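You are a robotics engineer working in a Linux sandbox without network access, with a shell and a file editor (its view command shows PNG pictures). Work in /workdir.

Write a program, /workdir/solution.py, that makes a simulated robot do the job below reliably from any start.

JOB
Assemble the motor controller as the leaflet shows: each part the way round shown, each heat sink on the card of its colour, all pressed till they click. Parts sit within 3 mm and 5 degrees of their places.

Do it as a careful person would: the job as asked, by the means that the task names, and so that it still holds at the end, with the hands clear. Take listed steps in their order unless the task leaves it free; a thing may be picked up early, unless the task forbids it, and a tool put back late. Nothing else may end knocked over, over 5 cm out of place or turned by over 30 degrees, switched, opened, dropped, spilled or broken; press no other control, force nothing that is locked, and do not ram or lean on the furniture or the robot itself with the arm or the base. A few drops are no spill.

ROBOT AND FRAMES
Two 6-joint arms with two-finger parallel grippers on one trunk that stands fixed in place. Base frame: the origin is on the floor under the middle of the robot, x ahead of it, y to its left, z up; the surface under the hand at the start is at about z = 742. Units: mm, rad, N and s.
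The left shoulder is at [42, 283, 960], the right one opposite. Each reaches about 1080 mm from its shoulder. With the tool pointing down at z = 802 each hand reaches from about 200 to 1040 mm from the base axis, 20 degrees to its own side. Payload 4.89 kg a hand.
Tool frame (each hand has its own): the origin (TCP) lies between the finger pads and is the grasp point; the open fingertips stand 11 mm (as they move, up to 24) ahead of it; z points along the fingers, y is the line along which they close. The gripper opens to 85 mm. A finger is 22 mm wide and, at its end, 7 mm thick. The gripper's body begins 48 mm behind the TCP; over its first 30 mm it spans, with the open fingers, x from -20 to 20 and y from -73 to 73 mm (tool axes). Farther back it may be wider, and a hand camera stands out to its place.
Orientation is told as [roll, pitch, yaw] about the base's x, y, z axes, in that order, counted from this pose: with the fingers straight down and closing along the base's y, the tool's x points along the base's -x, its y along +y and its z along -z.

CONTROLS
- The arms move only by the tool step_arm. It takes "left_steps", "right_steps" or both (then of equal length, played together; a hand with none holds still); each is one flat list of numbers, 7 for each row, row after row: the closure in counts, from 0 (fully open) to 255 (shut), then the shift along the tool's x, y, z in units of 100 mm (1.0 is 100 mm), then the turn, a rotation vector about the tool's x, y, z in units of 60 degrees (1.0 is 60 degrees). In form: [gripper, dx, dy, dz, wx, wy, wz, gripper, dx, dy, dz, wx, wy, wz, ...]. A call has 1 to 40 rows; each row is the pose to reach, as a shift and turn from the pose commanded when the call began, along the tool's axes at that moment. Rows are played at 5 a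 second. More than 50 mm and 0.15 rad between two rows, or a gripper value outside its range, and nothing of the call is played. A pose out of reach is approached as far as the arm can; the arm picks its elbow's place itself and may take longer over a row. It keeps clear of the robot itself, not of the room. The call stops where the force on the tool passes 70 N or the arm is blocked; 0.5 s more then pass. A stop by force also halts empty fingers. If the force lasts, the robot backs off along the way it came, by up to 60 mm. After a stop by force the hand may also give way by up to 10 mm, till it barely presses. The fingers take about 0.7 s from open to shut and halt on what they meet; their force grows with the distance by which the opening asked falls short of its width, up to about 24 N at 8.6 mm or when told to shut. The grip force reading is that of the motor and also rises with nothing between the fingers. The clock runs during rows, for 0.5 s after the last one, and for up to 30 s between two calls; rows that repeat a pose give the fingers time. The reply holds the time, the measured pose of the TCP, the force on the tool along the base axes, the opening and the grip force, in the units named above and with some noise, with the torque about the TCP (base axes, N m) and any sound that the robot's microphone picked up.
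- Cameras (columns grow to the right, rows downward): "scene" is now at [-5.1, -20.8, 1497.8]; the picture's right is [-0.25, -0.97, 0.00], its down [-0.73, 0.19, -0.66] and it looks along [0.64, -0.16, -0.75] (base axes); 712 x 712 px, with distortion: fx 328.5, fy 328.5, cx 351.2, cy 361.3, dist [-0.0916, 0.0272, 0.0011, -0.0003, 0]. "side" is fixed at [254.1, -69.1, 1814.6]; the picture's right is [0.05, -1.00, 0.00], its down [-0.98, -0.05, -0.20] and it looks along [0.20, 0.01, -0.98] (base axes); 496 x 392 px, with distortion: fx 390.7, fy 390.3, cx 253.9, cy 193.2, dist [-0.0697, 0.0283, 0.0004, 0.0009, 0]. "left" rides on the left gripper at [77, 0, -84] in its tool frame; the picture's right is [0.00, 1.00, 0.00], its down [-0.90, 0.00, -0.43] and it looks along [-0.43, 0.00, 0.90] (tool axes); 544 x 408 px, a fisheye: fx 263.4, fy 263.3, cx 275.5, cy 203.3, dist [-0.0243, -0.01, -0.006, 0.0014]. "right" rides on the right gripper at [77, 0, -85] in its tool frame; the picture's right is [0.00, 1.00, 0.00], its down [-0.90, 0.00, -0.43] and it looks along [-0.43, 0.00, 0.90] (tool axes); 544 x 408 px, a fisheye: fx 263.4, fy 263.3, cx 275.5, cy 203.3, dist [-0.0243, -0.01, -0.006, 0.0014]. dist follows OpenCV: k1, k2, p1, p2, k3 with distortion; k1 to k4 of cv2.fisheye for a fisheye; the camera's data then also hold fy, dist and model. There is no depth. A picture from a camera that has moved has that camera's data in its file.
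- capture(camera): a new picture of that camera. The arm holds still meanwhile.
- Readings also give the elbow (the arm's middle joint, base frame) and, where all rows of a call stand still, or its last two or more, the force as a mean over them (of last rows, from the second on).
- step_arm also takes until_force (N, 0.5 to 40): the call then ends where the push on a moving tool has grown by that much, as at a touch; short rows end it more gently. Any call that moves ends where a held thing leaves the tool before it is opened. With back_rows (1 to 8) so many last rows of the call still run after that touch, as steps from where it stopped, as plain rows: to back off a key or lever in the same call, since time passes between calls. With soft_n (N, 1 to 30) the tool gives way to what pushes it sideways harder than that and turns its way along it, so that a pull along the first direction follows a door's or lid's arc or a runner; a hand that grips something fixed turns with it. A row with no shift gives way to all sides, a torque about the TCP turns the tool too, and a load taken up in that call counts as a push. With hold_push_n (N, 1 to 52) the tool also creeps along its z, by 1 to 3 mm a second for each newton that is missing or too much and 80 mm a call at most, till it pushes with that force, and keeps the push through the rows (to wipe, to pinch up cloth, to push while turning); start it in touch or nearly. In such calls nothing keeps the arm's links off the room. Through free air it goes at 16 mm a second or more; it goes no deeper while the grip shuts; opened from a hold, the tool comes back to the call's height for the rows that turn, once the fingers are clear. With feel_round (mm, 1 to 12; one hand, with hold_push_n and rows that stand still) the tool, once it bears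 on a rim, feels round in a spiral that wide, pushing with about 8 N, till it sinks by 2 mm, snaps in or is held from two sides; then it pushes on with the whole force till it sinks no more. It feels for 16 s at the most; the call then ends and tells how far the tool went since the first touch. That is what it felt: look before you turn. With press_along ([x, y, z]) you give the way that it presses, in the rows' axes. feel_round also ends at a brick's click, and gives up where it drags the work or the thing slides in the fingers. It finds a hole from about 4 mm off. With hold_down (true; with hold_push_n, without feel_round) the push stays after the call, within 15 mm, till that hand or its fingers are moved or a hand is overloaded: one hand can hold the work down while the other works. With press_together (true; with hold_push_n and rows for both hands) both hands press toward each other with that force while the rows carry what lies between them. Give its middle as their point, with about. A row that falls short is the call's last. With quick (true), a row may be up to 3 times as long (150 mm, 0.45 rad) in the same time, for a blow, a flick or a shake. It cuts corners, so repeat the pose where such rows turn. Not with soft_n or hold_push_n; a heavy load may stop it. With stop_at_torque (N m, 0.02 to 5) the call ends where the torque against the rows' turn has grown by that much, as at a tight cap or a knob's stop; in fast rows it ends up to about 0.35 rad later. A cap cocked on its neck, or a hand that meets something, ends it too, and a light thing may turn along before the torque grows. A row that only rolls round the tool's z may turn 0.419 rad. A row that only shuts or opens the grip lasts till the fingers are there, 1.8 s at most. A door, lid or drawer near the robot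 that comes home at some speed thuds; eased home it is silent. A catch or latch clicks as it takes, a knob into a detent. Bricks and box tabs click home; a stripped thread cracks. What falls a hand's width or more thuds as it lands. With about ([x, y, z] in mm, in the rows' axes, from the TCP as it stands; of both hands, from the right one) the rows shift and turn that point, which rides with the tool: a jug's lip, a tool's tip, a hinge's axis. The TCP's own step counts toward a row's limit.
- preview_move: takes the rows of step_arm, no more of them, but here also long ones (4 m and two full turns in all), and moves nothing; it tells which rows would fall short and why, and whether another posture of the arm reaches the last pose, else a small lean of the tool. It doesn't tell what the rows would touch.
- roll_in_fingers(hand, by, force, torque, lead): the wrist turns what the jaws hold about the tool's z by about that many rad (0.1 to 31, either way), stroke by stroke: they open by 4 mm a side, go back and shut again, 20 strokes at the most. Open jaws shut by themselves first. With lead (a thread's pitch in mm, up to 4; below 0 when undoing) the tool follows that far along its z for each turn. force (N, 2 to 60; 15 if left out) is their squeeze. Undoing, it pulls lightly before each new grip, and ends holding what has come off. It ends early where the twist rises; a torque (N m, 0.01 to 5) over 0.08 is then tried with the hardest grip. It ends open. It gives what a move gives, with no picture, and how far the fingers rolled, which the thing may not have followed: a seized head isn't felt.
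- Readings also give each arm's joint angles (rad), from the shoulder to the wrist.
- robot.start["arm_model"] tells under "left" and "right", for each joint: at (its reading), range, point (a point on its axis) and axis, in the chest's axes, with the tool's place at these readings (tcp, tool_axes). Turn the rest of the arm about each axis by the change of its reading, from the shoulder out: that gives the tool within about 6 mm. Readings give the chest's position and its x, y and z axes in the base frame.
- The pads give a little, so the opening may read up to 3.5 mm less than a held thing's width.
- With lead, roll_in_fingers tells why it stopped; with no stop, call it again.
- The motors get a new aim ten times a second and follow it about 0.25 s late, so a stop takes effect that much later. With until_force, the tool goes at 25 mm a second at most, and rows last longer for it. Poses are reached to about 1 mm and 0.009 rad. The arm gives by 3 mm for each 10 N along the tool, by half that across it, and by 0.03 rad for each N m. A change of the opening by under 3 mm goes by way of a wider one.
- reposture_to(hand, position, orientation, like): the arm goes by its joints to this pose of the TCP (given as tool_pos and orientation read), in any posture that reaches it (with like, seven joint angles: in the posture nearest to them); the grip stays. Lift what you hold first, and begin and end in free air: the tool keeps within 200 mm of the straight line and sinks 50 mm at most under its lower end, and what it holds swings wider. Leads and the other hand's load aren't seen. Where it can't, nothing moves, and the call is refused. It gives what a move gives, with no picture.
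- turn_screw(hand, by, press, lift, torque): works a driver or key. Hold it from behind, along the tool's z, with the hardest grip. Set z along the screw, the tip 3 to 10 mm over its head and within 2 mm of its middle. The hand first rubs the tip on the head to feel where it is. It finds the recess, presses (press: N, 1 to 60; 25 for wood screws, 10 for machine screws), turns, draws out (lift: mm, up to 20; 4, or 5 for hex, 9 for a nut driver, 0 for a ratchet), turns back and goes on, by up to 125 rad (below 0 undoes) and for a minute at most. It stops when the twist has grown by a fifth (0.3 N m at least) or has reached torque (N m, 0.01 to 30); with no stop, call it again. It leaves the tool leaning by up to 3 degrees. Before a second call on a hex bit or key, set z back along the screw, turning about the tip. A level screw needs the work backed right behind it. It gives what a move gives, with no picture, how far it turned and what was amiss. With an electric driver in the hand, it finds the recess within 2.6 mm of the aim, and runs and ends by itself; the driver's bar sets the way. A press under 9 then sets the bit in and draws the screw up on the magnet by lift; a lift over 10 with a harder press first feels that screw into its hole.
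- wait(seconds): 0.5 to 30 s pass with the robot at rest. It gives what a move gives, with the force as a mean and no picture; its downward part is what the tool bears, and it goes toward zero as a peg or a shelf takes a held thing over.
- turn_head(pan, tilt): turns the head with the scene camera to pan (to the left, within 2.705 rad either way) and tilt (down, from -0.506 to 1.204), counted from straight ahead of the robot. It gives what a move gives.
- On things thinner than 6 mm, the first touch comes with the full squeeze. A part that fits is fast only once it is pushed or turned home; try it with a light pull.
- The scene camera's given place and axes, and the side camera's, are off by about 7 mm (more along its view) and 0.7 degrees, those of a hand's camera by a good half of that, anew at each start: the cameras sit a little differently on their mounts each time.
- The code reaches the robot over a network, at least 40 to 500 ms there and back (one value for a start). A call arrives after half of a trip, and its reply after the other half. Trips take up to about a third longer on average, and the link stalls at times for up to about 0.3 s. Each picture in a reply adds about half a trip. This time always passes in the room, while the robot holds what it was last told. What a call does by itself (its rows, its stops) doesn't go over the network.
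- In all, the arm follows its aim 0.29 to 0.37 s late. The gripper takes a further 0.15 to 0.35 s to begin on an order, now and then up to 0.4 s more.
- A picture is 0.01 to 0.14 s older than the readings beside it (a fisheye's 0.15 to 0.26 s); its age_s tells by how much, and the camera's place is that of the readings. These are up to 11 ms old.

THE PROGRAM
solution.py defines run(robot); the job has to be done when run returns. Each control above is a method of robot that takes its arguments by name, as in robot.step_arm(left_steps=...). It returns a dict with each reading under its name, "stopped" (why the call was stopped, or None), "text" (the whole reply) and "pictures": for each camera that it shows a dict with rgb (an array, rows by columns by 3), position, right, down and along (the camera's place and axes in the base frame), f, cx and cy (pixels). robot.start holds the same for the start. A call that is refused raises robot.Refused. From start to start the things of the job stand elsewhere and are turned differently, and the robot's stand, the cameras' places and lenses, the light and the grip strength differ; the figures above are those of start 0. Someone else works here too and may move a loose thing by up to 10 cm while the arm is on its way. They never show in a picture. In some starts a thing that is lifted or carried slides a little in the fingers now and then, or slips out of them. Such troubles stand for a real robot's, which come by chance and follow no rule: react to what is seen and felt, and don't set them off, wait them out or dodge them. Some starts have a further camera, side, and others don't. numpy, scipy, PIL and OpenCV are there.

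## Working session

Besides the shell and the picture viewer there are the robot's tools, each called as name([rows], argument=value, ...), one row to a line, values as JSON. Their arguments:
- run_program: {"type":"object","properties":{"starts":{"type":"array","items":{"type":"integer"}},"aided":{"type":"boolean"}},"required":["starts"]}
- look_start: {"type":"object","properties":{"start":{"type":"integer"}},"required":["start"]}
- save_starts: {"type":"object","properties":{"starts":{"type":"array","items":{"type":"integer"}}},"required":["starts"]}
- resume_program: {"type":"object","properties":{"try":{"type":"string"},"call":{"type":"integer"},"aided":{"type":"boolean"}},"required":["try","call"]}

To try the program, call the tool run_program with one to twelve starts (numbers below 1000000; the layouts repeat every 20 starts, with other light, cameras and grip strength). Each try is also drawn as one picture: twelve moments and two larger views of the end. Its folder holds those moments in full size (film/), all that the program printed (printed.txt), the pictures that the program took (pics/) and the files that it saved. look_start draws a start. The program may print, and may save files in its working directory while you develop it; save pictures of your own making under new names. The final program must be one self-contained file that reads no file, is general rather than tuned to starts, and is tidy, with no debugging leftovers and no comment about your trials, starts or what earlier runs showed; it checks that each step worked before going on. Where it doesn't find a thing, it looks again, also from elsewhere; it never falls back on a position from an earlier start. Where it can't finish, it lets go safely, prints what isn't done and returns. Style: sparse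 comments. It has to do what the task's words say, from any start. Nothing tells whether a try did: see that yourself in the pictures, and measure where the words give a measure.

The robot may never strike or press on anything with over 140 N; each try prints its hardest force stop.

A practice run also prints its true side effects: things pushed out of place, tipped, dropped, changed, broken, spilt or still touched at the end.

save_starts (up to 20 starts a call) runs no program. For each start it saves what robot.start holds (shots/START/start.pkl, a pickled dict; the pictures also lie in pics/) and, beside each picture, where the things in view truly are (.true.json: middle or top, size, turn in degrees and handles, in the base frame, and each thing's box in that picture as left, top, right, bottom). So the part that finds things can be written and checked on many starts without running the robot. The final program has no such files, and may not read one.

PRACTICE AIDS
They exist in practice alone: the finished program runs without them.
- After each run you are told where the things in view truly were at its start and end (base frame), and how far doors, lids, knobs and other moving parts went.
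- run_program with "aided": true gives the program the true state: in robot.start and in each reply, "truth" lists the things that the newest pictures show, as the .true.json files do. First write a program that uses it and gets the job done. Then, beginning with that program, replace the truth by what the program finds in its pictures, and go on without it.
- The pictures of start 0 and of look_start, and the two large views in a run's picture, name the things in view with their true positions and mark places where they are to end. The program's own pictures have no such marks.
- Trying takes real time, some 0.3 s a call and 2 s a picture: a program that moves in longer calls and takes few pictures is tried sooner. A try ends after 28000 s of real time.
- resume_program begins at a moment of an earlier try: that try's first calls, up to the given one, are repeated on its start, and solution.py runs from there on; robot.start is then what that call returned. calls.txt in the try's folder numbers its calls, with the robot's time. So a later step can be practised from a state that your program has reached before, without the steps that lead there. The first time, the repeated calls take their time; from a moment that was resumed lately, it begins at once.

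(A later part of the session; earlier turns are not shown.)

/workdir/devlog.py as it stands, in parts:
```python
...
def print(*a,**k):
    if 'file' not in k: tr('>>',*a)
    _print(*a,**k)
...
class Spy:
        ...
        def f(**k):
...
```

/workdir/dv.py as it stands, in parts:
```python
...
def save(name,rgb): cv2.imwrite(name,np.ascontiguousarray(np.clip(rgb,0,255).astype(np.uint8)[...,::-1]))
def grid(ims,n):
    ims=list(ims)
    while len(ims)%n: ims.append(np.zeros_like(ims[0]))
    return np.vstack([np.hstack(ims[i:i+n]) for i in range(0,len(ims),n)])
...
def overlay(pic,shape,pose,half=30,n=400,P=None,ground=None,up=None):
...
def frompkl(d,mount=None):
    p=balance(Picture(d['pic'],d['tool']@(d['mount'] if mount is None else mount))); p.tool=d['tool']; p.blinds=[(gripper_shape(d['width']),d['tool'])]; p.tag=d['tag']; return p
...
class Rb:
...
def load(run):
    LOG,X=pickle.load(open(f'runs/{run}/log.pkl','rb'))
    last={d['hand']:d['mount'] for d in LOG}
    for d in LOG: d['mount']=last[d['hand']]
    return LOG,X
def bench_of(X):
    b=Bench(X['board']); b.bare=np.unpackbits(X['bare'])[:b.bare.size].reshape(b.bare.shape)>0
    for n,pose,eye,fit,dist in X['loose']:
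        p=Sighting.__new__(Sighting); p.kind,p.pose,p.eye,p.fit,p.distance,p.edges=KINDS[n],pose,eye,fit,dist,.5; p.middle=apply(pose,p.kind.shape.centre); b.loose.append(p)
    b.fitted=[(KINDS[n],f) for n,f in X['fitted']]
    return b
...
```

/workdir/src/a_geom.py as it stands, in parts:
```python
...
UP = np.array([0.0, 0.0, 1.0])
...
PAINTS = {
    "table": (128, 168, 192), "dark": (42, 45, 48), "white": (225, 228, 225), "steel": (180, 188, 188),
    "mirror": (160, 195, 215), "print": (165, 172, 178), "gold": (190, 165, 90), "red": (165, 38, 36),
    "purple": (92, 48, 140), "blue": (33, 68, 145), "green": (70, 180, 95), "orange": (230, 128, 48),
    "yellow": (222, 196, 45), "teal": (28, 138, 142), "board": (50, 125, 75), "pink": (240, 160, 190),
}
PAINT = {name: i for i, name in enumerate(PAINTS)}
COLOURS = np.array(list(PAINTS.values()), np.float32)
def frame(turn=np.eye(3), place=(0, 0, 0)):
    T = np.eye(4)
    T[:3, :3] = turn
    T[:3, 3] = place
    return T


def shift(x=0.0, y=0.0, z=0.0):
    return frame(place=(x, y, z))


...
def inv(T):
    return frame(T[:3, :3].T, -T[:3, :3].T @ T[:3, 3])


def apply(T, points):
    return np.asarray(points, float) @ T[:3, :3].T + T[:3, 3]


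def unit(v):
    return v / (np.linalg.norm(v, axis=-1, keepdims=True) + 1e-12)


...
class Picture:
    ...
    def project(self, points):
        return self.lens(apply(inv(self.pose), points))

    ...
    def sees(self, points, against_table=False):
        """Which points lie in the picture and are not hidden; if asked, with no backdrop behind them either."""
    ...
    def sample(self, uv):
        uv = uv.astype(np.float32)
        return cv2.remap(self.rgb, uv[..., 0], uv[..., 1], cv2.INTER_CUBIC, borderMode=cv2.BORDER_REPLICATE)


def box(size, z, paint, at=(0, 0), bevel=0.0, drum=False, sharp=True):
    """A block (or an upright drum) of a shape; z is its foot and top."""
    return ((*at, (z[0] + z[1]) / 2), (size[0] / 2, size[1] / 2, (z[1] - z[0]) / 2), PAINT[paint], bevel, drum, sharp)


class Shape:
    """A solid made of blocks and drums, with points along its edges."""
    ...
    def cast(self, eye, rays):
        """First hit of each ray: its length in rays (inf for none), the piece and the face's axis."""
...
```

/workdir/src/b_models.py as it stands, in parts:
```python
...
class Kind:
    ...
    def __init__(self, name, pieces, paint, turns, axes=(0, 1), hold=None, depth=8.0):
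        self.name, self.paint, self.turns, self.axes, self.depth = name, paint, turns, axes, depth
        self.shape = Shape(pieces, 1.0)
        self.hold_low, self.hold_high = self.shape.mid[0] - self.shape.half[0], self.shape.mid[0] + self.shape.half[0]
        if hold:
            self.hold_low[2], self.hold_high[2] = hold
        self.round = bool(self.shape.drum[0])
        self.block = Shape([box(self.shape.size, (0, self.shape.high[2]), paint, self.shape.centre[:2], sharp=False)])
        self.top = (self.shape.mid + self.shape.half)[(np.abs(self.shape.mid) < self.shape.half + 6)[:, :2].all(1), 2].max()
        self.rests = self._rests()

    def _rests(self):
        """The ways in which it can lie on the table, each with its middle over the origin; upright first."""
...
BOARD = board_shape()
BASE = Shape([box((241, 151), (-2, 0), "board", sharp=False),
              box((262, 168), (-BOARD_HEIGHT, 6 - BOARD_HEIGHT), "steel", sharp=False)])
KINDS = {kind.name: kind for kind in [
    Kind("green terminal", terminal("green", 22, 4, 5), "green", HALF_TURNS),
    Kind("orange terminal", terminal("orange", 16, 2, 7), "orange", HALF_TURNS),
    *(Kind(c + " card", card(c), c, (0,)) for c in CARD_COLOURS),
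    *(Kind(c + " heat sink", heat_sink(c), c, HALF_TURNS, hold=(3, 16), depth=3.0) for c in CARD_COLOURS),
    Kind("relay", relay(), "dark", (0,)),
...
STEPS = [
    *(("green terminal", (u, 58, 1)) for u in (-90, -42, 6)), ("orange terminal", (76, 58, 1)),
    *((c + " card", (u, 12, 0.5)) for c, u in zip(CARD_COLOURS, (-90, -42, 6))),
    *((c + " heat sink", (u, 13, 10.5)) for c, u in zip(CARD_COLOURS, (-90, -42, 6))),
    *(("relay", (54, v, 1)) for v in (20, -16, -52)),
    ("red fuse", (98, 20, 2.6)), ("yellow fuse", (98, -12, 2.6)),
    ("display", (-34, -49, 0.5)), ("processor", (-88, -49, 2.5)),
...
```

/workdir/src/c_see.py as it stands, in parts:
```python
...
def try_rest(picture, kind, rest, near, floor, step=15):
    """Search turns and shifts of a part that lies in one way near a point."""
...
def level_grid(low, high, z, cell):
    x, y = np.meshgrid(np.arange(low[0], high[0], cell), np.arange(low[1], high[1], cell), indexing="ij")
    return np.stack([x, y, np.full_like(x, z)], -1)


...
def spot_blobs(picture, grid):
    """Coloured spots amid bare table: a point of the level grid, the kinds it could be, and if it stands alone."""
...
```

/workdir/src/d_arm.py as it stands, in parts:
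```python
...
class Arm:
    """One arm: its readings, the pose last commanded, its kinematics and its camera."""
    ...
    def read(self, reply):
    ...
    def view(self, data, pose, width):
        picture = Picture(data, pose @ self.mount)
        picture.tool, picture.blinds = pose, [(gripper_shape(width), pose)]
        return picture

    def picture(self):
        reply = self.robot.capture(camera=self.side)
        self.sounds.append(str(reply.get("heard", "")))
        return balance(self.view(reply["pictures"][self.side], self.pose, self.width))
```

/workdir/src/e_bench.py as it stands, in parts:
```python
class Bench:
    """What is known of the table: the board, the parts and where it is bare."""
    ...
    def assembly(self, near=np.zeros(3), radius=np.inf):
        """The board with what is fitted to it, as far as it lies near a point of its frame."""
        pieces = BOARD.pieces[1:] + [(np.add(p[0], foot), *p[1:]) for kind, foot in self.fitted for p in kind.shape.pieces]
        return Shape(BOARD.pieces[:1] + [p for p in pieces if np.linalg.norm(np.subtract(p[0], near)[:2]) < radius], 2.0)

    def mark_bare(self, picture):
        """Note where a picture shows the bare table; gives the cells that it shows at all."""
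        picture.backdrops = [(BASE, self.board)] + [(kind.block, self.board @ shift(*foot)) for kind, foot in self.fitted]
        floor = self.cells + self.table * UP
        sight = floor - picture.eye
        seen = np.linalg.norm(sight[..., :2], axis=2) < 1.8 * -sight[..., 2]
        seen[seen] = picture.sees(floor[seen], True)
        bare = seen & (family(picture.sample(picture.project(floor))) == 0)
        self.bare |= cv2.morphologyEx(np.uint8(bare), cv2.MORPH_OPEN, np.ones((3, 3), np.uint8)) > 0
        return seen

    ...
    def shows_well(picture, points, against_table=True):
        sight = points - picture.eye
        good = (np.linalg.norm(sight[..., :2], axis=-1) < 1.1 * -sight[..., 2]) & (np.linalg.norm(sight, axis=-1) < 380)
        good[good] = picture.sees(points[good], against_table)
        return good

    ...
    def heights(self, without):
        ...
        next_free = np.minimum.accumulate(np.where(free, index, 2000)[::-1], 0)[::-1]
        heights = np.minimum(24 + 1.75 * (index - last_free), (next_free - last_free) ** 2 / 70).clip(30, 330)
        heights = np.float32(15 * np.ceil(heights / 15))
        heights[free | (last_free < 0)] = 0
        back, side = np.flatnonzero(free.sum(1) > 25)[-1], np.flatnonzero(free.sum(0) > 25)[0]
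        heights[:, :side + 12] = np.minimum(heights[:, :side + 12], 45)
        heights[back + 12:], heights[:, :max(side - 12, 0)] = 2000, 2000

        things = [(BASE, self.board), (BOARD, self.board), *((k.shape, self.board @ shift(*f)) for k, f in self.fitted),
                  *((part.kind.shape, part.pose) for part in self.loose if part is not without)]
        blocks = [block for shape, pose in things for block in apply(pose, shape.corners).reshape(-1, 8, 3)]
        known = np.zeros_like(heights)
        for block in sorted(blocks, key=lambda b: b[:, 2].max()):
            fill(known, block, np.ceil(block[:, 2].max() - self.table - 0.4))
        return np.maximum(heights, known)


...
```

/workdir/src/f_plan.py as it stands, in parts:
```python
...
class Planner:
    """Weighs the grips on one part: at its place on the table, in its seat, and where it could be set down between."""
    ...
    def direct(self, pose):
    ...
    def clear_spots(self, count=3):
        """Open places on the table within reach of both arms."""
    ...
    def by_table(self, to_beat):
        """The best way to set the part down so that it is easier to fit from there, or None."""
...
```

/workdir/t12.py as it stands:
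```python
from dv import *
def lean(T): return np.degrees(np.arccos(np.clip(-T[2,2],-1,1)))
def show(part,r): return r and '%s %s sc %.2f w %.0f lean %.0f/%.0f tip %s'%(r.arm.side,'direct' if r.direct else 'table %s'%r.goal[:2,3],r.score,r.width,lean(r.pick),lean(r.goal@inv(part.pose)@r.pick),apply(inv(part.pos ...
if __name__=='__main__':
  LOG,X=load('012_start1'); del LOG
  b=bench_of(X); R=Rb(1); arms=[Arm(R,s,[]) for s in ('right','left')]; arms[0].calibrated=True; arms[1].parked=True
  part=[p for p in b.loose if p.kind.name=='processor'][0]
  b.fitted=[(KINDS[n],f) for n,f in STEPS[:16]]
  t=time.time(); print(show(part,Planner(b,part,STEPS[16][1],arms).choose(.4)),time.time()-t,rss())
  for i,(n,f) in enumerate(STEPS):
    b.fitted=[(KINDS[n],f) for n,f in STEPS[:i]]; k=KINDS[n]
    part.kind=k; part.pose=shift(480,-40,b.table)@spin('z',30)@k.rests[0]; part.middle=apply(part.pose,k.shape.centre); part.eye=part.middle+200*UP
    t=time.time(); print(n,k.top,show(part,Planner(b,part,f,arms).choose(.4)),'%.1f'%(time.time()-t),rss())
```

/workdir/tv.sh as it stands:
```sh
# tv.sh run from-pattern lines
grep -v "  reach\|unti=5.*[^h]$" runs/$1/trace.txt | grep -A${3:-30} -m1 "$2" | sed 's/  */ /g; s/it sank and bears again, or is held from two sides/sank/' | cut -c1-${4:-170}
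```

View /workdir/runs/013_start13/film.png

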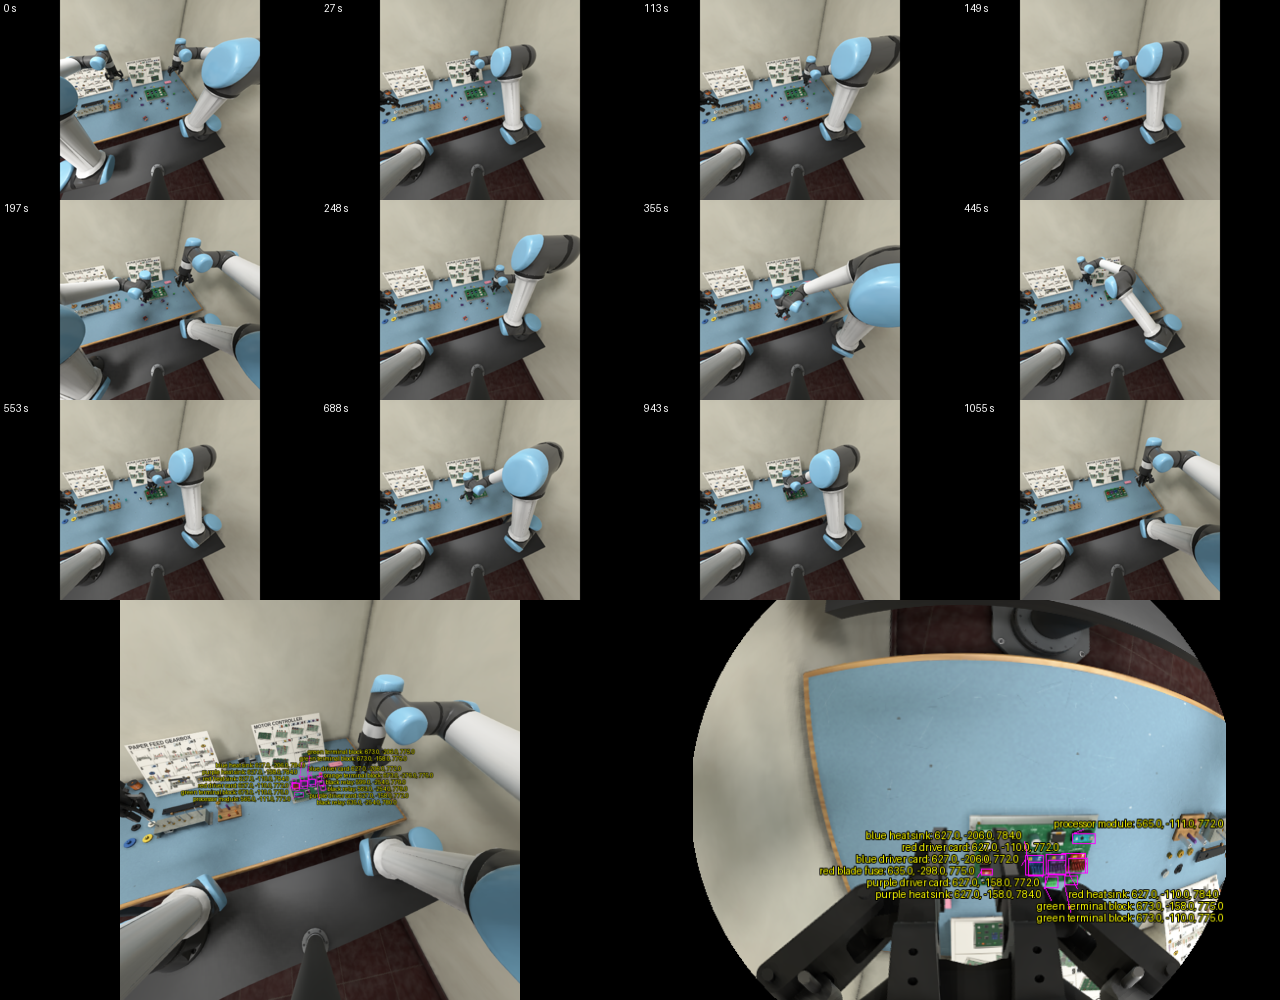

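```bash
cd /workdir && sh tv.sh 013_start3 "===== red card" 22 150; grep -n -m3 -B3 "refused" runs/013_start3/trace.txt | cut -c1-120; cat > t10.py <<'EOF'
from dv import *
ims=[]
for run,name,at,c0 in (('013_start3','red card',(748,52,750),0),('013_start19','green terminal',(740,-177,770),95)):
    LOG,X=load(run); at=np.array(at,float)
    if not c0: c0=[d['call'] for d in LOG if d['tag']=='look_about' and d['part']==name][0]
    L=[i for i,d in enumerate(LOG) if d['call']>=c0 and d['part']==name and Bench.shows_well(frompkl(d),at[None],False)[0]][:5]
    print(L,[t for t in LOG[L[0]]['truth'] if np.linalg.norm(t['centre']-at)<10])
    for i in L:
        p=frompkl(LOG[i]); ims.append(overlay(p,None,None,60,280,P=at))
        if run=='013_start3':
            b=Bench(X['board']); b.mark_bare(p); k=KINDS[name]; s=try_rest(p,k,k.rests[0],at,b.table); print(i,s.fit,s.share,s.middle,[(n[:2],al) for n,ks,al in spot_blobs(p,b.cells+(b.table+10)*UP) if np.linalg.norm(n-at)<40 and k in ks])
save('v.png',grid(ims,5))
EOF
python t10.py
```

```text
 554 #162 ===== red card (-90, 12, 0.5) cpu 194 409
 554 #162 plan [740.5 129.5 750.1] fit 0.96 e 0.50 d 292 up 1.00 yaw -65 right direct sc 1.88 w 34 lean 0/0 tip [0. 0. 3.3]
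 559 #164 pic 53 approach right 
 559 #164 plan [740.6 129.9 750.1] fit 0.91 e 0.75 d 194 up 1.00 yaw -65 right direct sc 1.92 w 34 lean 0/0 tip [0. 0. 3.3]
 591 #176 pic 54 look_about right 
 591 #176 >> TROUBLE the fingers missed the red card
 601 #178 pic 55 explore right 
 609 #180 pic 56 explore right 
 614 #182 pic 57 explore right 
 623 #184 pic 58 explore right 
 628 #186 pic 59 explore right 
 640 #188 pic 60 explore right 
 647 #190 pic 61 explore right 
 662 #193 pic 62 explore right 
 669 #195 pic 63 explore right 
 677 #197 pic 64 explore right 
 683 #199 pic 65 explore right 
 690 #201 pic 66 explore right 
 696 #203 pic 67 explore right 
 700 #205 pic 68 explore right 
 715 #208 pic 69 explore left 
 729 #211 pic 70 explore left 
 734 #213 pic 71 explore left 
197-1520 #347 pic 134 explore left  
198-1526 #349 pic 135 explore left  
199-1531 #351 pic 136 explore left  
200:1537 #353 >> TROUBLE move refused: row 1 steps farther than a row can; nothing moved
[55, 57, 65, 69, 84] [{'name': 'red driver card', 'centre': [748.0, 52.0, 750.0], 'size': [34.0, 44.0, 16.0], 'yaw': -63.0, 'tilt': 0, 'foot_top_z': [742.0, 758.0]}]
55 0.9394407886990795 0.999054820415879 [748.17  50.27 750.09] [(array([733.5,  50.5]), np.True_), (array([761.5,  58.5]), np.True_)]
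57 0.9085213324302717 0.772567409144197 [747.98  51.91 750.09] [(array([733.5,  50.5]), np.True_), (array([757.5,  64.5]), np.True_)]
65 0.9533321893603057 0.9990512333965844 [747.92  50.88 750.09] [(array([733.5,  50.5]), np.True_), (array([761.5,  58.5]), np.True_)]
69 0.940421787332993 0.9986595174262735 [748.    50.74 750.09] [(array([733.5,  48.5]), np.True_), (array([761.5,  58.5]), np.True_)]
84 0.9348503505545027 0.9988726042841037 [748.27  50.74 750.09] [(array([733.5,  50.5]), np.True_), (array([763.5,  54.5]), np.True_)]
[39, 40, 41, 42, 43] []
```

View /workdir/v.png

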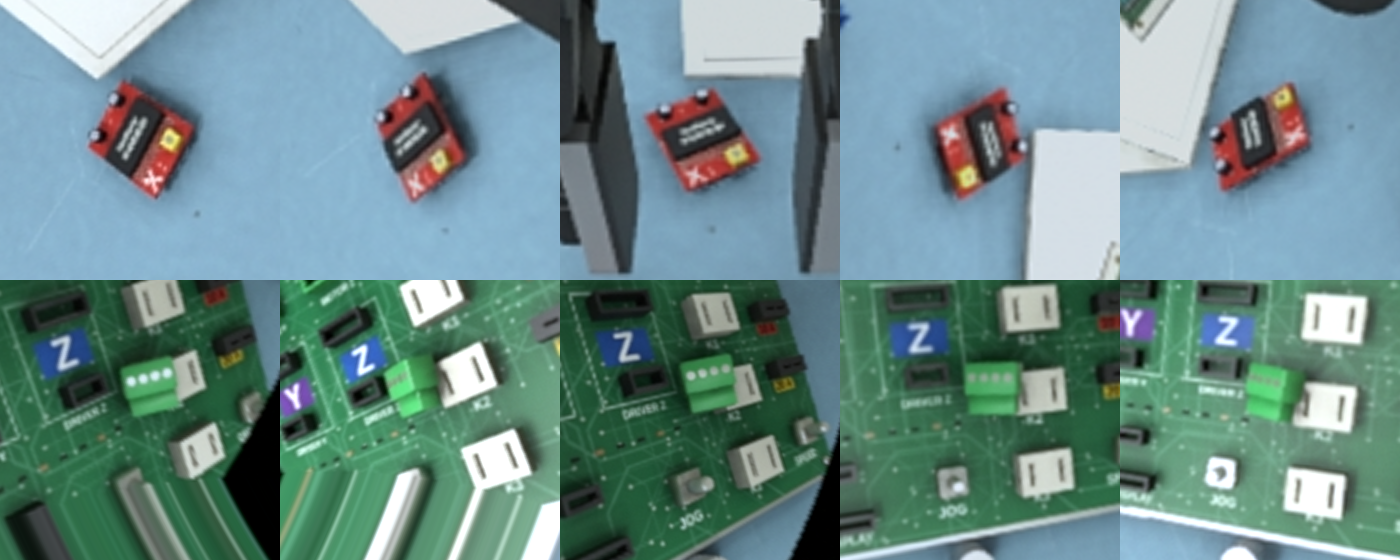

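```bash
cd /workdir && cat > t10.py <<'EOF'
from dv import *
LOG,X=load('013_start3'); print([(n,p[:2,3].round(),round(f,2)) for n,p,e,f,d in X['loose']])
ims=[]
for run in ('013_start3','013_start19'):
  LOG,X=load(run); B=X['board']
  for foot in ((-42,58,12),(76,58,12)):
    at=apply(B,foot)
    for side in (1,-1):
        def worth(d):
            e=(d['tool']@d['mount'])[:3,3]-at; 
            return side*e[0]/np.linalg.norm(e)-np.linalg.norm(e)/500
        L=sorted([d for d in LOG if any(f[:2]==foot[:2] for n,f in d['fitted'])],key=worth,reverse=True)
        L=[d for d in L[:40] if frompkl(d).sees(at[None])[0]][:1]
        ims+=[overlay(frompkl(d),None,None,35,300,P=at,up=-UP) for d in L]
save('v.png',grid(ims,4))
EOF
python t10.py; ls v/ *.png | head -40
```

```text
[('red fuse', array([ 750., -258.]), np.float64(0.95)), ('knob', array([683., 297.]), np.float64(0.77)), ('red heat sink', array([763.,  59.]), np.float64(0.63)), ('relay', array([641., 455.]), np.float64(0.51)), ('orange terminal', array([617., 333.]), np.float64(0.52)), ('display', array([685., 376.]), np.float64(0.79)), ('red card', array([220., 203.]), np.float64(0.55)), ('display', array([801., 353.]), np.float64(0.64)), ('orange terminal', array([625., 387.]), np.float64(0.69)), ('knob', array([617., 281.]), np.float64(0.6)), ('display', array([555., 468.]), np.float64(0.58)), ('green terminal', array([ 836., -425.]), np.float64(0.71)), ('red card', array([ 709., -336.]), np.float64(0.59)), ('red fuse', array([731.,  68.]), np.float64(0.6))]
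v.png

v/:
a.png
b.png
c.png
m_scene_0.png
m_scene_1.png
```

View /workdir/v.png

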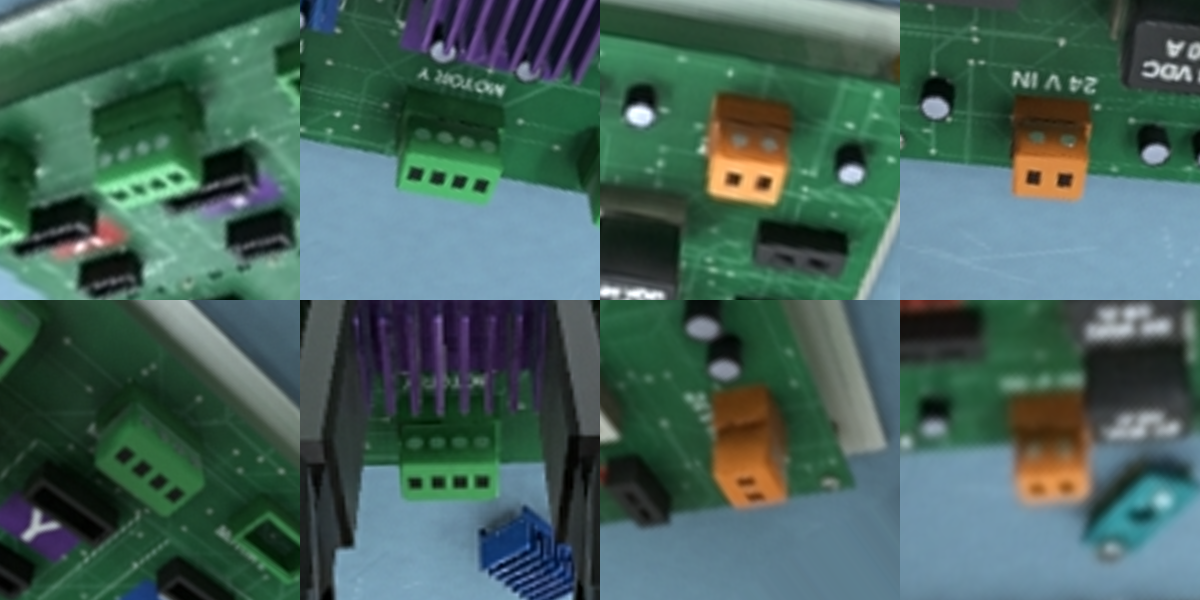

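```bash
cd /workdir && sh tv.sh 013_start4 "pic 27 " 14 140 | grep -v "pic.*explore" ; for r in runs/013*; do awk '/=====/{n=0;p=$0} /pic .* insert/{n++; if(n>1) print FILENAME,p}' $r/trace.txt; done; grep -h "unti=6" runs/013*/trace.txt | wc -l; grep -h -c "hold=20" runs/013*/trace.txt | tr '\n' ' '; grep -h -B3 "finger met" runs/013*/trace.txt | grep "unti=5\|plan\|met" | sed 's/  */ /g' | cut -c1-140; cat > t10.py <<'EOF'
from dv import *
from t12 import show
LOG,X=load('013_start4'); b=bench_of(X); del LOG
part=[p for p in b.loose if p.kind.name=='red heat sink'][0]; print(part.pose, part.kind.rests)
arms=[Arm(Rb(4),s,[]) for s in ('right','left')]; arms[0].calibrated=True; arms[1].parked=True
b.fitted=[(KINDS[n],f) for n,f in STEPS[:7]]
P=Planner(b,part,STEPS[7][1],arms); print(show(part,P.direct(part.pose)),[s[:3,3] for s in P.clear_spots()], show(part,P.by_table(-np.inf)))
EOF
python t10.py
```

```text
 412 #171 plan [580.6 103.6 750.3] fit 0.96 e 0.50 d 288 up -1.00 yaw -115 right table [411.2 24.8] sc 0.91 w 20 lean 30/60 tip [-4.6 0. 11.
 423 #173 pic 31 approach right 
 423 #173 plan [581. 102.9 750.3] fit 0.96 e 0.81 d 183 up -1.00 yaw -117 right table [495.5 2.5] sc 0.93 w 20 lean 30/60 tip [-4.6 0. 11.5]
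 449 #182 unti=2 [494.8 -7.8 765. ] F [-0.3 -0.1 0.9] w 19.6 touch 
 457 #187 pic 32 look_about right 
 457 #187 plan [494.1 10.8 757.3] fit 0.95 e 0.54 d 192 up 0.00 yaw -94 right table [495.5 10.5] sc 2.71 w 20 lean 52/37 tip [-5.4 0. 7.4]
 471 #190 pic 33 approach right 
 471 #190 plan [494.8 13.7 757.3] fit 0.94 e 0.92 d 190 up 0.00 yaw 95 None
 471 #190 >> TROUBLE no room to grip the red heat sink
 471 #190 plan [494.8 13.7 757.3] fit 0.94 e 0.92 d 190 up 0.00 yaw 95 None
runs/013_start19/trace.txt 4962 #942 ===== relay (54, -16, 1) cpu 2923 763
runs/013_start19/trace.txt 4962 #942 ===== relay (54, -16, 1) cpu 2923 763
11
2 3 1 7 2 2 1 4 4527 #758 plan [ 509.3 -227.5 752.8] fit 0.95 e 0.84 d 209 up 1.00 yaw 92 right direct sc 1.95 w 16 lean 0/0 tip [ 0. 0. 11.5]
4541 #764 unti=5 [ 509.6 -227.5 779.6] F [-0.5 0.5 0.3] w 29.0 
4542 #765 >> TROUBLE a finger met something over the orange terminal
 902 #302 plan [634.6 48.7 750.4] fit 0.89 e 0.57 d 198 up 1.00 yaw 82 left direct sc 1.88 w 30 lean 0/0 tip [ 0. -0. 6.5]
 912 #306 unti=5 [634.9 47.7 774.9] F [-0.2 -0.6 0. ] w 42.9 
 914 #307 >> TROUBLE a finger met something over the purple heat sink
 983 #346 plan [ 401.4 -364.7 756.5] fit 0.89 e 0.85 d 188 up 1.00 yaw 0 left direct sc 2.05 w 16 lean 0/0 tip [ 0. 0. 11.]
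 993 #352 unti=5 [ 461.5 -319.3 851.4] F [ 0. -0.2 0.7] w 28.7 
 994 #353 >> TROUBLE a finger met something over the relay
 783 #339 plan [ 580.2 -370.6 756. ] fit 0.82 e 0.71 d 194 up 1.00 yaw -15 right direct sc 2.07 w 22 lean 0/0 tip [ 0. -0. 11.]
 794 #343 unti=5 [ 580.2 -370.7 779.1] F [-0.1 0. 0.4] w 34.8 
 796 #344 >> TROUBLE a finger met something over the relay
 922 #401 plan [771. -27.9 748. ] fit 0.93 e 0.70 d 196 up 1.00 yaw -113 right direct sc 1.77 w 28 lean 0/0 tip [-0. -0. 4.2]
 932 #405 unti=5 [770.3 -27.7 771.3] F [ 0.2 -0.3 -0.8] w 40.1 
 933 #406 >> TROUBLE a finger met something over the display
[[ -0.    -1.    -0.01 494.91]
 [  0.     0.01  -1.    21.74]
 [  1.    -0.     0.   757.28]
 [  0.     0.     0.     1.  ]] [array([[1., 0., 0., 0.],
       [0., 1., 0., 0.],
       [0., 0., 1., 0.],
       [0., 0., 0., 1.]]), array([[ 0.,  0., -1.,  8.],
       [ 0.,  1.,  0.,  0.],
       [ 1.,  0.,  0., 15.],
       [ 0.,  0.,  0.,  1.]]), array([[ 1.,  0.,  0.,  0.],
       [ 0.,  0., -1.,  8.],
       [ 0.,  1.,  0., 10.],
       [ 0.,  0.,  0.,  1.]]), array([[-1.,  0.,  0., -0.],
       [ 0.,  1.,  0.,  0.],
       [-0.,  0., -1., 16.],
       [ 0.,  0.,  0.,  1.]])]
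right direct sc 0.00 w 20 lean 45/45 tip [-7.78 -0.   10.21] [array([495.5 , -49.5 , 742.29]), array([ 495.5 , -139.5 ,  742.29]), array([495.5 ,  40.5 , 742.29])] right table [495.5 -49.5] sc 2.72 w 20 lean 52/38 tip [-5.42  0.    7.36]
```

```bash
cd /workdir && cat > t13.py <<'EOF'
from dv import *
S={}
for run in ('013_start1','013_start13','013_start4','013_start5','013_start15','012_start0'):
    LOG,X=load(run); B=X['board']
    for d in LOG[::2]:
        if d['tag']=='insert': continue
        p=frompkl(d); b=Bench(B); b.fitted=[(KINDS[n],f) for n,f in d['fitted']]
        sh=Shape([(*q[:5],False) for q in b.assembly().pieces+BASE.pieces[1:]])
        g=level_grid((-135,-90),(135,90),0,1.0); P=apply(B,g); ok=Bench.shows_well(p,P,False)
        if ok.mean()<.3: continue
        eye=apply(inv(B),p.eye); _,piece,axis=sh.cast(eye,(g-eye).reshape(-1,3)); paint=np.where(piece>=0,sh.paint[piece],0); paint[piece==len(sh.paint)-1]=20
        lab=(paint*2+(axis==2)).reshape(ok.shape).astype(np.uint8); k=np.ones((3,3),np.uint8); ok&=cv2.erode(lab,k)==cv2.dilate(lab,k)
        rgb=p.sample(p.project(P))
        for l in np.unique(lab[ok]):
            v=rgb[ok&(lab==l)]; S.setdefault(l,[]).append(v[np.random.permutation(len(v))[:150]])
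names=list(PAINTS)+['']*4+['plate']
for l in sorted(S):
    v=np.vstack(S[l]); C=COLOURS[l//2] if l//2<16 else COLOURS[PAINT['steel']]
    neutral=np.ptp(C)<15; A=np.array([C]+([] if neutral else [np.ones(3)])).T; x=np.linalg.lstsq(A,v.T,rcond=None)[0]; r=v.T-A@x
    print(names[l//2],'top' if l%2 else 'side',len(v),C.astype(int),np.median(v,0).round(),'s',np.percentile(x[0],[10,50,90]),'g',np.percentile(x[-1],[10,50,90]).round(),'r',np.median(r,1).round(1),np.percentile(np.linalg.norm(r,axis=0),80).round(1))
EOF
python t13.py
```

```text
table side 16950 [128 168 192] [119. 157. 179.] s [0.73 0.95 1.08] g [-9. -3.  5.] r [ 0. -0.  0.] 1.4
dark side 16485 [42 45 48] [20. 30. 25.] s [0.22 0.55 1.35] g [0. 1. 1.] r [-2.8  4.5 -1.8] 10.6
dark top 16906 [42 45 48] [53. 60. 59.] s [0.48 1.28 2.38] g [0. 1. 2.] r [ 0.5  1.1 -2. ] 7.0
white side 12936 [225 228 225] [82. 93. 82.] s [0.21 0.38 0.56] g [0. 0. 1.] r [-2.1  6.  -3.7] 10.5
white top 14141 [225 228 225] [219. 226. 226.] s [0.71 0.99 1.22] g [1. 1. 1.] r [-1.2  1.8 -0.7] 10.7
steel side 7164 [180 188 188] [66. 88. 71.] s [0.28 0.41 0.61] g [0. 0. 1.] r [-6.8 11.3 -4.8] 19.6
steel top 10181 [180 188 188] [183. 193. 192.] s [0.69 1.02 1.54] g [1. 1. 2.] r [ 0.9  1.3 -3.5] 11.4
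mirror side 150 [160 195 215] [ 62. 100.  86.] s [0.47 0.52 0.58] g [-24. -16.  -9.] r [-5.3 14.6 -9.3] 20.4
print top 6103 [165 172 178] [185. 190. 192.] s [0.61 1.1  1.45] g [1. 1. 1.] r [ 3.2  0.9 -4. ] 9.1
red side 4920 [165  38  36] [79. 31. 26.] s [0.2  0.41 0.66] g [-1. 12. 35.] r [-0.   2.4 -2.3] 5.3
red top 14552 [165  38  36] [173.  77.  72.] s [0.32 0.62 0.94] g [ 17.  49. 164.] r [-0.   0.7 -0.7] 3.8
purple side 3918 [ 92  48 140] [44. 39. 72.] s [0.18 0.39 0.61] g [ 2. 18. 51.] r [-4.3  2.2  2. ] 11.5
purple top 14130 [ 92  48 140] [102.  76. 148.] s [0.37 0.64 0.93] g [ 13.  37. 142.] r [-5.   2.6  2.4] 9.0
blue side 5757 [ 33  68 145] [21. 50. 82.] s [0.37 0.56 0.73] g [-9.  8. 38.] r [-3.5  5.1 -1.6] 10.2
blue top 15155 [ 33  68 145] [ 59.  96. 162.] s [0.45 0.78 1.08] g [  9.  31. 137.] r [-1.4  2.  -0.6] 4.8
green side 12442 [ 70 180  95] [29. 78. 43.] s [0.29 0.41 0.6 ] g [-11.  -2.  17.] r [-1.1 -0.3  1.5] 3.5
green top 13780 [ 70 180  95] [ 82. 160. 104.] s [0.28 0.67 0.96] g [-9. 33. 71.] r [-2.3 -0.7  3. ] 5.8
orange side 8334 [230 128  48] [107.  69.  31.] s [0.26 0.4  0.63] g [-2. 10. 34.] r [-0.7  1.6 -0.9] 4.5
orange top 10972 [230 128  48] [175. 118.  66.] s [0.12 0.56 0.91] g [-9. 34. 87.] r [-0.4  0.8 -0.5] 6.2
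yellow side 1817 [222 196  45] [112. 101.  35.] s [0.16 0.45 0.81] g [-6.  8. 41.] r [-0.3  0.3 -0. ] 3.3
yellow top 6099 [222 196  45] [162. 153.  67.] s [0.36 0.54 0.88] g [ 5. 41. 82.] r [-0.9  1.1 -0.2] 6.1
teal top 150 [ 28 138 142] [ 43. 155. 167.] s [0.9  1.03 1.1 ] g [ 6. 14. 47.] r [ 0.1 -3.5  3.4] 5.3
board top 16950 [ 50 125  75] [ 59. 116.  84.] s [0.45 0.68 0.89] g [ 4. 26. 76.] r [-2.7 -1.4  4.1] 6.6
plate side 600 [180 188 188] [106. 133. 147.] s [0.54 0.69 0.8 ] g [1. 1. 1.] r [-16.9   1.6  14.7] 25.9
plate top 16950 [180 188 188] [198. 209. 215.] s [0.64 1.12 1.48] g [1. 1. 1.] r [-2.3  0.3  0.3] 11.6
```

```bash
cd /workdir && cat > src/e_stray.py <<'EOF'


def colour_cost(rgb, colour, light, glare, mean=None):
    """How unlikely each colour is for a paint, given the mean and spread of the light on it and of the glare."""
    mean = light[0] * colour + glare[0] if mean is None else mean
    spread = light[1] ** 2 * np.outer(colour, colour) + glare[1] ** 2 + 36 * np.eye(3)
    off = np.float32(rgb - mean)
    return 3 * np.log1p((off @ np.float32(np.linalg.inv(spread)) * off).sum(-1) / 3) + 0.5 * np.linalg.slogdet(spread)[1]


def paint_cost(rgb, paint, facing_up):
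    colour = COLOURS[paint]
    if not facing_up:
        return colour_cost(rgb, colour, (0.45, 0.18), (5, 16))
    return colour_cost(rgb, colour, *((0.8, 0.25), (25, 40)) if np.ptp(colour) > 20 else ((1, 0.3), (12, 30)))


class Evidence:
    """For each ray of a picture, how much better a kind's paints explain it than what is known to be there."""

    def __init__(self, picture, bench, kind, middle, radius, cell):
        self.eye, self.cell, self.kind = picture.eye, cell, kind
        self.grid = level_grid(middle[:2] - radius, middle[:2] + radius, middle[2], cell)
        rgb, rays = picture.sample(picture.project(self.grid)), (self.grid - self.eye).reshape(-1, 3)
        depth, look = np.full(len(rays), np.inf), np.ones(len(rays), int)
        for shape, pose in bench.things():
            back = inv(pose)
            if shape.radius + 1.5 * radius > np.linalg.norm(apply(pose, shape.centre) - middle):
                far, piece, axis = shape.cast(apply(back, self.eye), rays @ back[:3, :3].T)
                look = np.where(far < depth, 2 * shape.paint[piece] + (np.abs(pose[2, axis]) > 0.5), look)
                depth = np.minimum(depth, far)
        look = look.reshape(rgb.shape[:2])
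        self.seen, known = picture.sees(self.grid), np.full(look.shape, np.inf)
        for value in np.unique(look):
            cost, there = paint_cost(rgb, value // 2, value % 2), (look == value) & self.seen
            if value in (2 * PAINT["table"] + 1, 2 * PAINT["board"] + 1):
                for _ in range(2):
                    weight = np.float32(there / (1 + (cost - cost.min()) ** 2 / 4) + 1e-6)
                    mean, total = (cv2.blur(a, (int(50 / cell),) * 2) for a in (rgb * weight[..., None], weight))
                    local = colour_cost(rgb, COLOURS[value // 2], (0, 0.17), (0, 12), mean / total[..., None])
                    cost = np.minimum(local, cost + 1.5) if _ else local
            near = cv2.dilate(np.uint8(there), np.ones((3, 3), np.uint8), iterations=int(1.5 / cell + 0.5)) > 0
            known[near] = np.minimum(known, cost + 0.5 * ~there)[near]
        self.gains = np.zeros((len(PAINTS), 2, *look.shape), np.float32)
        for paint in np.unique(kind.shape.paint):
            for up in (0, 1):
                self.gains[paint, up] = np.where(self.seen, np.tanh((known - paint_cost(rgb, paint, up) - 0.7) / 2), 0)

    def weigh(self, turns, middles):
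        """For each way the part might lie, the evidence summed over the area that it would cover."""
        points, normals, paints = self.kind.skin
        sight = np.float32(points @ turns.mT + (middles - self.eye)[:, None])
        normals = np.float32(normals @ turns.mT)
        area = np.maximum(-(normals * unit(middles - self.eye)[:, None]).sum(2), 0)
        corner = self.grid[0, 0] - self.eye
        cells = (sight[..., :2] * (corner[2] / sight[..., 2:]) - corner[:2]) / self.cell + 0.5
        row, column = np.moveaxis(cells.clip(0, np.array(self.seen.shape) - 1).astype(int), 2, 0)
        return np.stack([(area * self.gains[paints, (normals[..., 2] > 0.5) * 1, row, column]).sum(1), area.sum(1)])

    def spots(self):
        """Where something of the kind's size and colours shows, and how strongly."""
        gain = self.gains[np.unique(self.kind.shape.paint)].max((0, 1)).clip(0)
        heat = cv2.GaussianBlur(gain, (0, 0), 0.3 * self.kind.shape.radius / self.cell)
        peaks = (heat > 0.25) & (heat == cv2.dilate(heat, np.ones((int(20 / self.cell),) * 2, np.uint8)))
        return list(zip(heat[peaks], self.grid[peaks]))


def fit_anyhow(views, near):
    """The pose that best explains the evidence of several views, however the part lies, and the share it explains."""
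    rng = np.random.default_rng(0)

    def weigh(turns, middles):
        return sum(view.weigh(turns, middles) for view in views)

    def scatter(turns, middles, count, size):
        turn = Rotation.from_rotvec(rng.normal(0, 0.1 * size, (count * len(turns), 3))).as_matrix()
        return turn @ np.tile(turns, (count, 1, 1)), np.tile(middles, (count, 1)) + rng.normal(0, size, (len(turn), 3))

    turns = Rotation.random(200, rng).as_matrix()
    middles = near + rng.normal(0, 4, (len(turns), 3))
    scores = weigh(turns, middles)[0]
    for size in np.geomspace(3.5, 0.3, 24):
        new = scatter(turns, middles, 1200 // len(turns), size)
        turns, middles, scores = (np.concatenate([a, b]).reshape(-1, len(scores), *a.shape[1:])
                                  for a, b in zip((turns, middles, scores), (*new, weigh(*new)[0])))
        keep = np.argsort(-scores.max(0))[:int(0.85 * scores.shape[1]) + 1]
        best = scores.argmax(0)[keep], keep
        turns, middles, scores = turns[best], middles[best], scores[best]
    score, area = weigh(turns[:1], middles[:1])[:, 0]
    return frame(turns[0], middles[0]) @ shift(*-views[0].kind.shape.centre), score / area
EOF
python - <<'EOF'
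def sub(f,a,b,n=1):
    s=open(f).read(); assert a in s,(f,a); open(f,'w').write(s.replace(a,b,n))
sub('src/b_models.py','''        self.rests = self._rests()
''','''        self.rests, self.skin = self._rests(), self._skin()

    def _skin(self):
        """Points spread evenly over its outside, from its middle, with their normals and paints."""
        shape, skin = self.shape, []
        cell = np.sqrt((shape.size * np.roll(shape.size, 1)).sum() / 200)
        steps = [(np.arange(n) + 0.5 - n / 2) * size / n for size in shape.size for n in [int(size / cell + 1)]]
        for normal in np.vstack([np.eye(3), -np.eye(3)]):
            targets = np.stack(np.meshgrid(*(s if n == 0 else [0] for s, n in zip(steps, normal))), -1).reshape(-1, 3)
            rays = targets - 500 * normal
            far, piece, _ = shape.cast(shape.centre + 500 * normal, rays)
            skin += [(500 * normal + t * ray, normal, shape.paint[i]) for t, ray, i in zip(far, rays, piece) if i >= 0]
        points, normals, paints = zip(*skin)
        return np.float32(points), np.float32(normals), np.array(paints)
''')
sub('src/e_bench.py','''    def mark_bare(self, picture):''','''    def things(self, without=None):
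        return [(BOARD, self.board), (BASE, self.board), *((kind.shape, self.board @ shift(*foot)) for kind, foot in self.fitted),
                *((part.kind.shape, part.pose) for part in self.loose if part is not without)]

    def mark_bare(self, picture):''')
sub('src/e_bench.py','''        things = [(BASE, self.board), (BOARD, self.board), *((k.shape, self.board @ shift(*f)) for k, f in self.fitted),
                  *((part.kind.shape, part.pose) for part in self.loose if part is not without)]
        blocks = [block for shape, pose in things for''','''        blocks = [block for shape, pose in self.things(without) for''')
sub('src/b_models.py','box((241, 151), (-2, 0), "board", sharp=False)','box((241, 151), (-2, -0.1), "board", sharp=False)')
EOF
cat > t14.py <<'EOF'
from dv import *
def pick_views(LOG,at,cond,n=3):
    P=[frompkl(d) for d in LOG if cond(d) and d['tag']!='insert' and np.linalg.norm((d['tool']@d['mount'])[:3,3]-at)<330]
    P=[p for p in P if Bench.shows_well(p,at+15*np.array([[1,0,0],[-1,0,0],[0,1,0],[0,-1,0]]),False).all()]
    out=[]
    while P and len(out)<n:
        p=max(P,key=lambda p:min([.9]+[np.linalg.norm(unit(p.eye-at)-unit(q.eye-at)) for q in out])-np.linalg.norm(p.eye-at)/400); P.remove(p); out.append(p)
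    return out
def show(views,P,k,pose):
    v=views[0]; g=v.gains[np.unique(k.shape.paint)].max((0,1))
    return [cv2.resize(np.uint8(127+127*g)[::-1,::-1,None].repeat(3,2),(200,200))]+[overlay(p,k.shape,pose,30,200) for p in P]
if __name__=='__main__':
  ims=[]
  for run,name,at,cond in (('013_start19','green terminal',(740,-177,770),lambda d:95<d['call']<600),('013_start15','red fuse',(710,-332,748),lambda d:d['part'] in('red fuse','yellow fuse')),('013_start13','red fuse',(694,-338,746),lambda d:d['call']<260),('013_start2','yellow fuse',(662,-285,746),lambda d:d['part'] in('relay','red fuse'))):
    LOG,X=load(run); at=np.array(at,float); k=KINDS[name]; P=pick_views(LOG,at,cond); b=Bench(X['board']); b.fitted=[(KINDS[n],f) for n,f in [d for d in LOG if cond(d)][-1]['fitted']]
    t=time.time(); V=[Evidence(p,b,k,at+(3,-3,4),50,.8) for p in P]; t1=time.time()
    pose,share=fit_anyhow(V,at+(3,-3,4)); print(name,len(P),len(k.skin[0]),apply(pose,k.shape.centre),pose[2,:3],'%.2f'%share,'%.1f %.1f'%(t1-t,time.time()-t1),[[(round(float(h),2),s[:2].round()) for h,s in v.spots()] for v in V[:1]])
    ims+=(show(V,P,k,pose)+[np.zeros((200,200,3),np.uint8)]*3)[:4]
  save('v.png',grid(ims,8))
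EOF
python t14.py
```

```text
green terminal 3 424 [ 753.02 -183.4   774.88] [ 0.49 -0.87  0.02] 0.45 0.4 6.6 [[(0.69, array([ 752., -181.]))]]
red fuse 3 416 [ 709.64 -338.43  746.48] [0.08 0.75 0.66] 0.74 0.4 4.9 [[(0.93, array([ 709., -337.]))]]
red fuse 3 416 [ 694.34 -338.07  746.55] [-0.04 -0.85  0.52] 0.80 0.4 4.9 [[(0.89, array([ 675., -391.])), (0.92, array([ 693., -337.])), (0.79, array([ 743., -391.]))]]
yellow fuse 2 416 [ 660.05 -287.59  741.14] [-0.41  0.49  0.77] 0.81 0.2 3.2 [[(0.92, array([ 662., -287.]))]]
```

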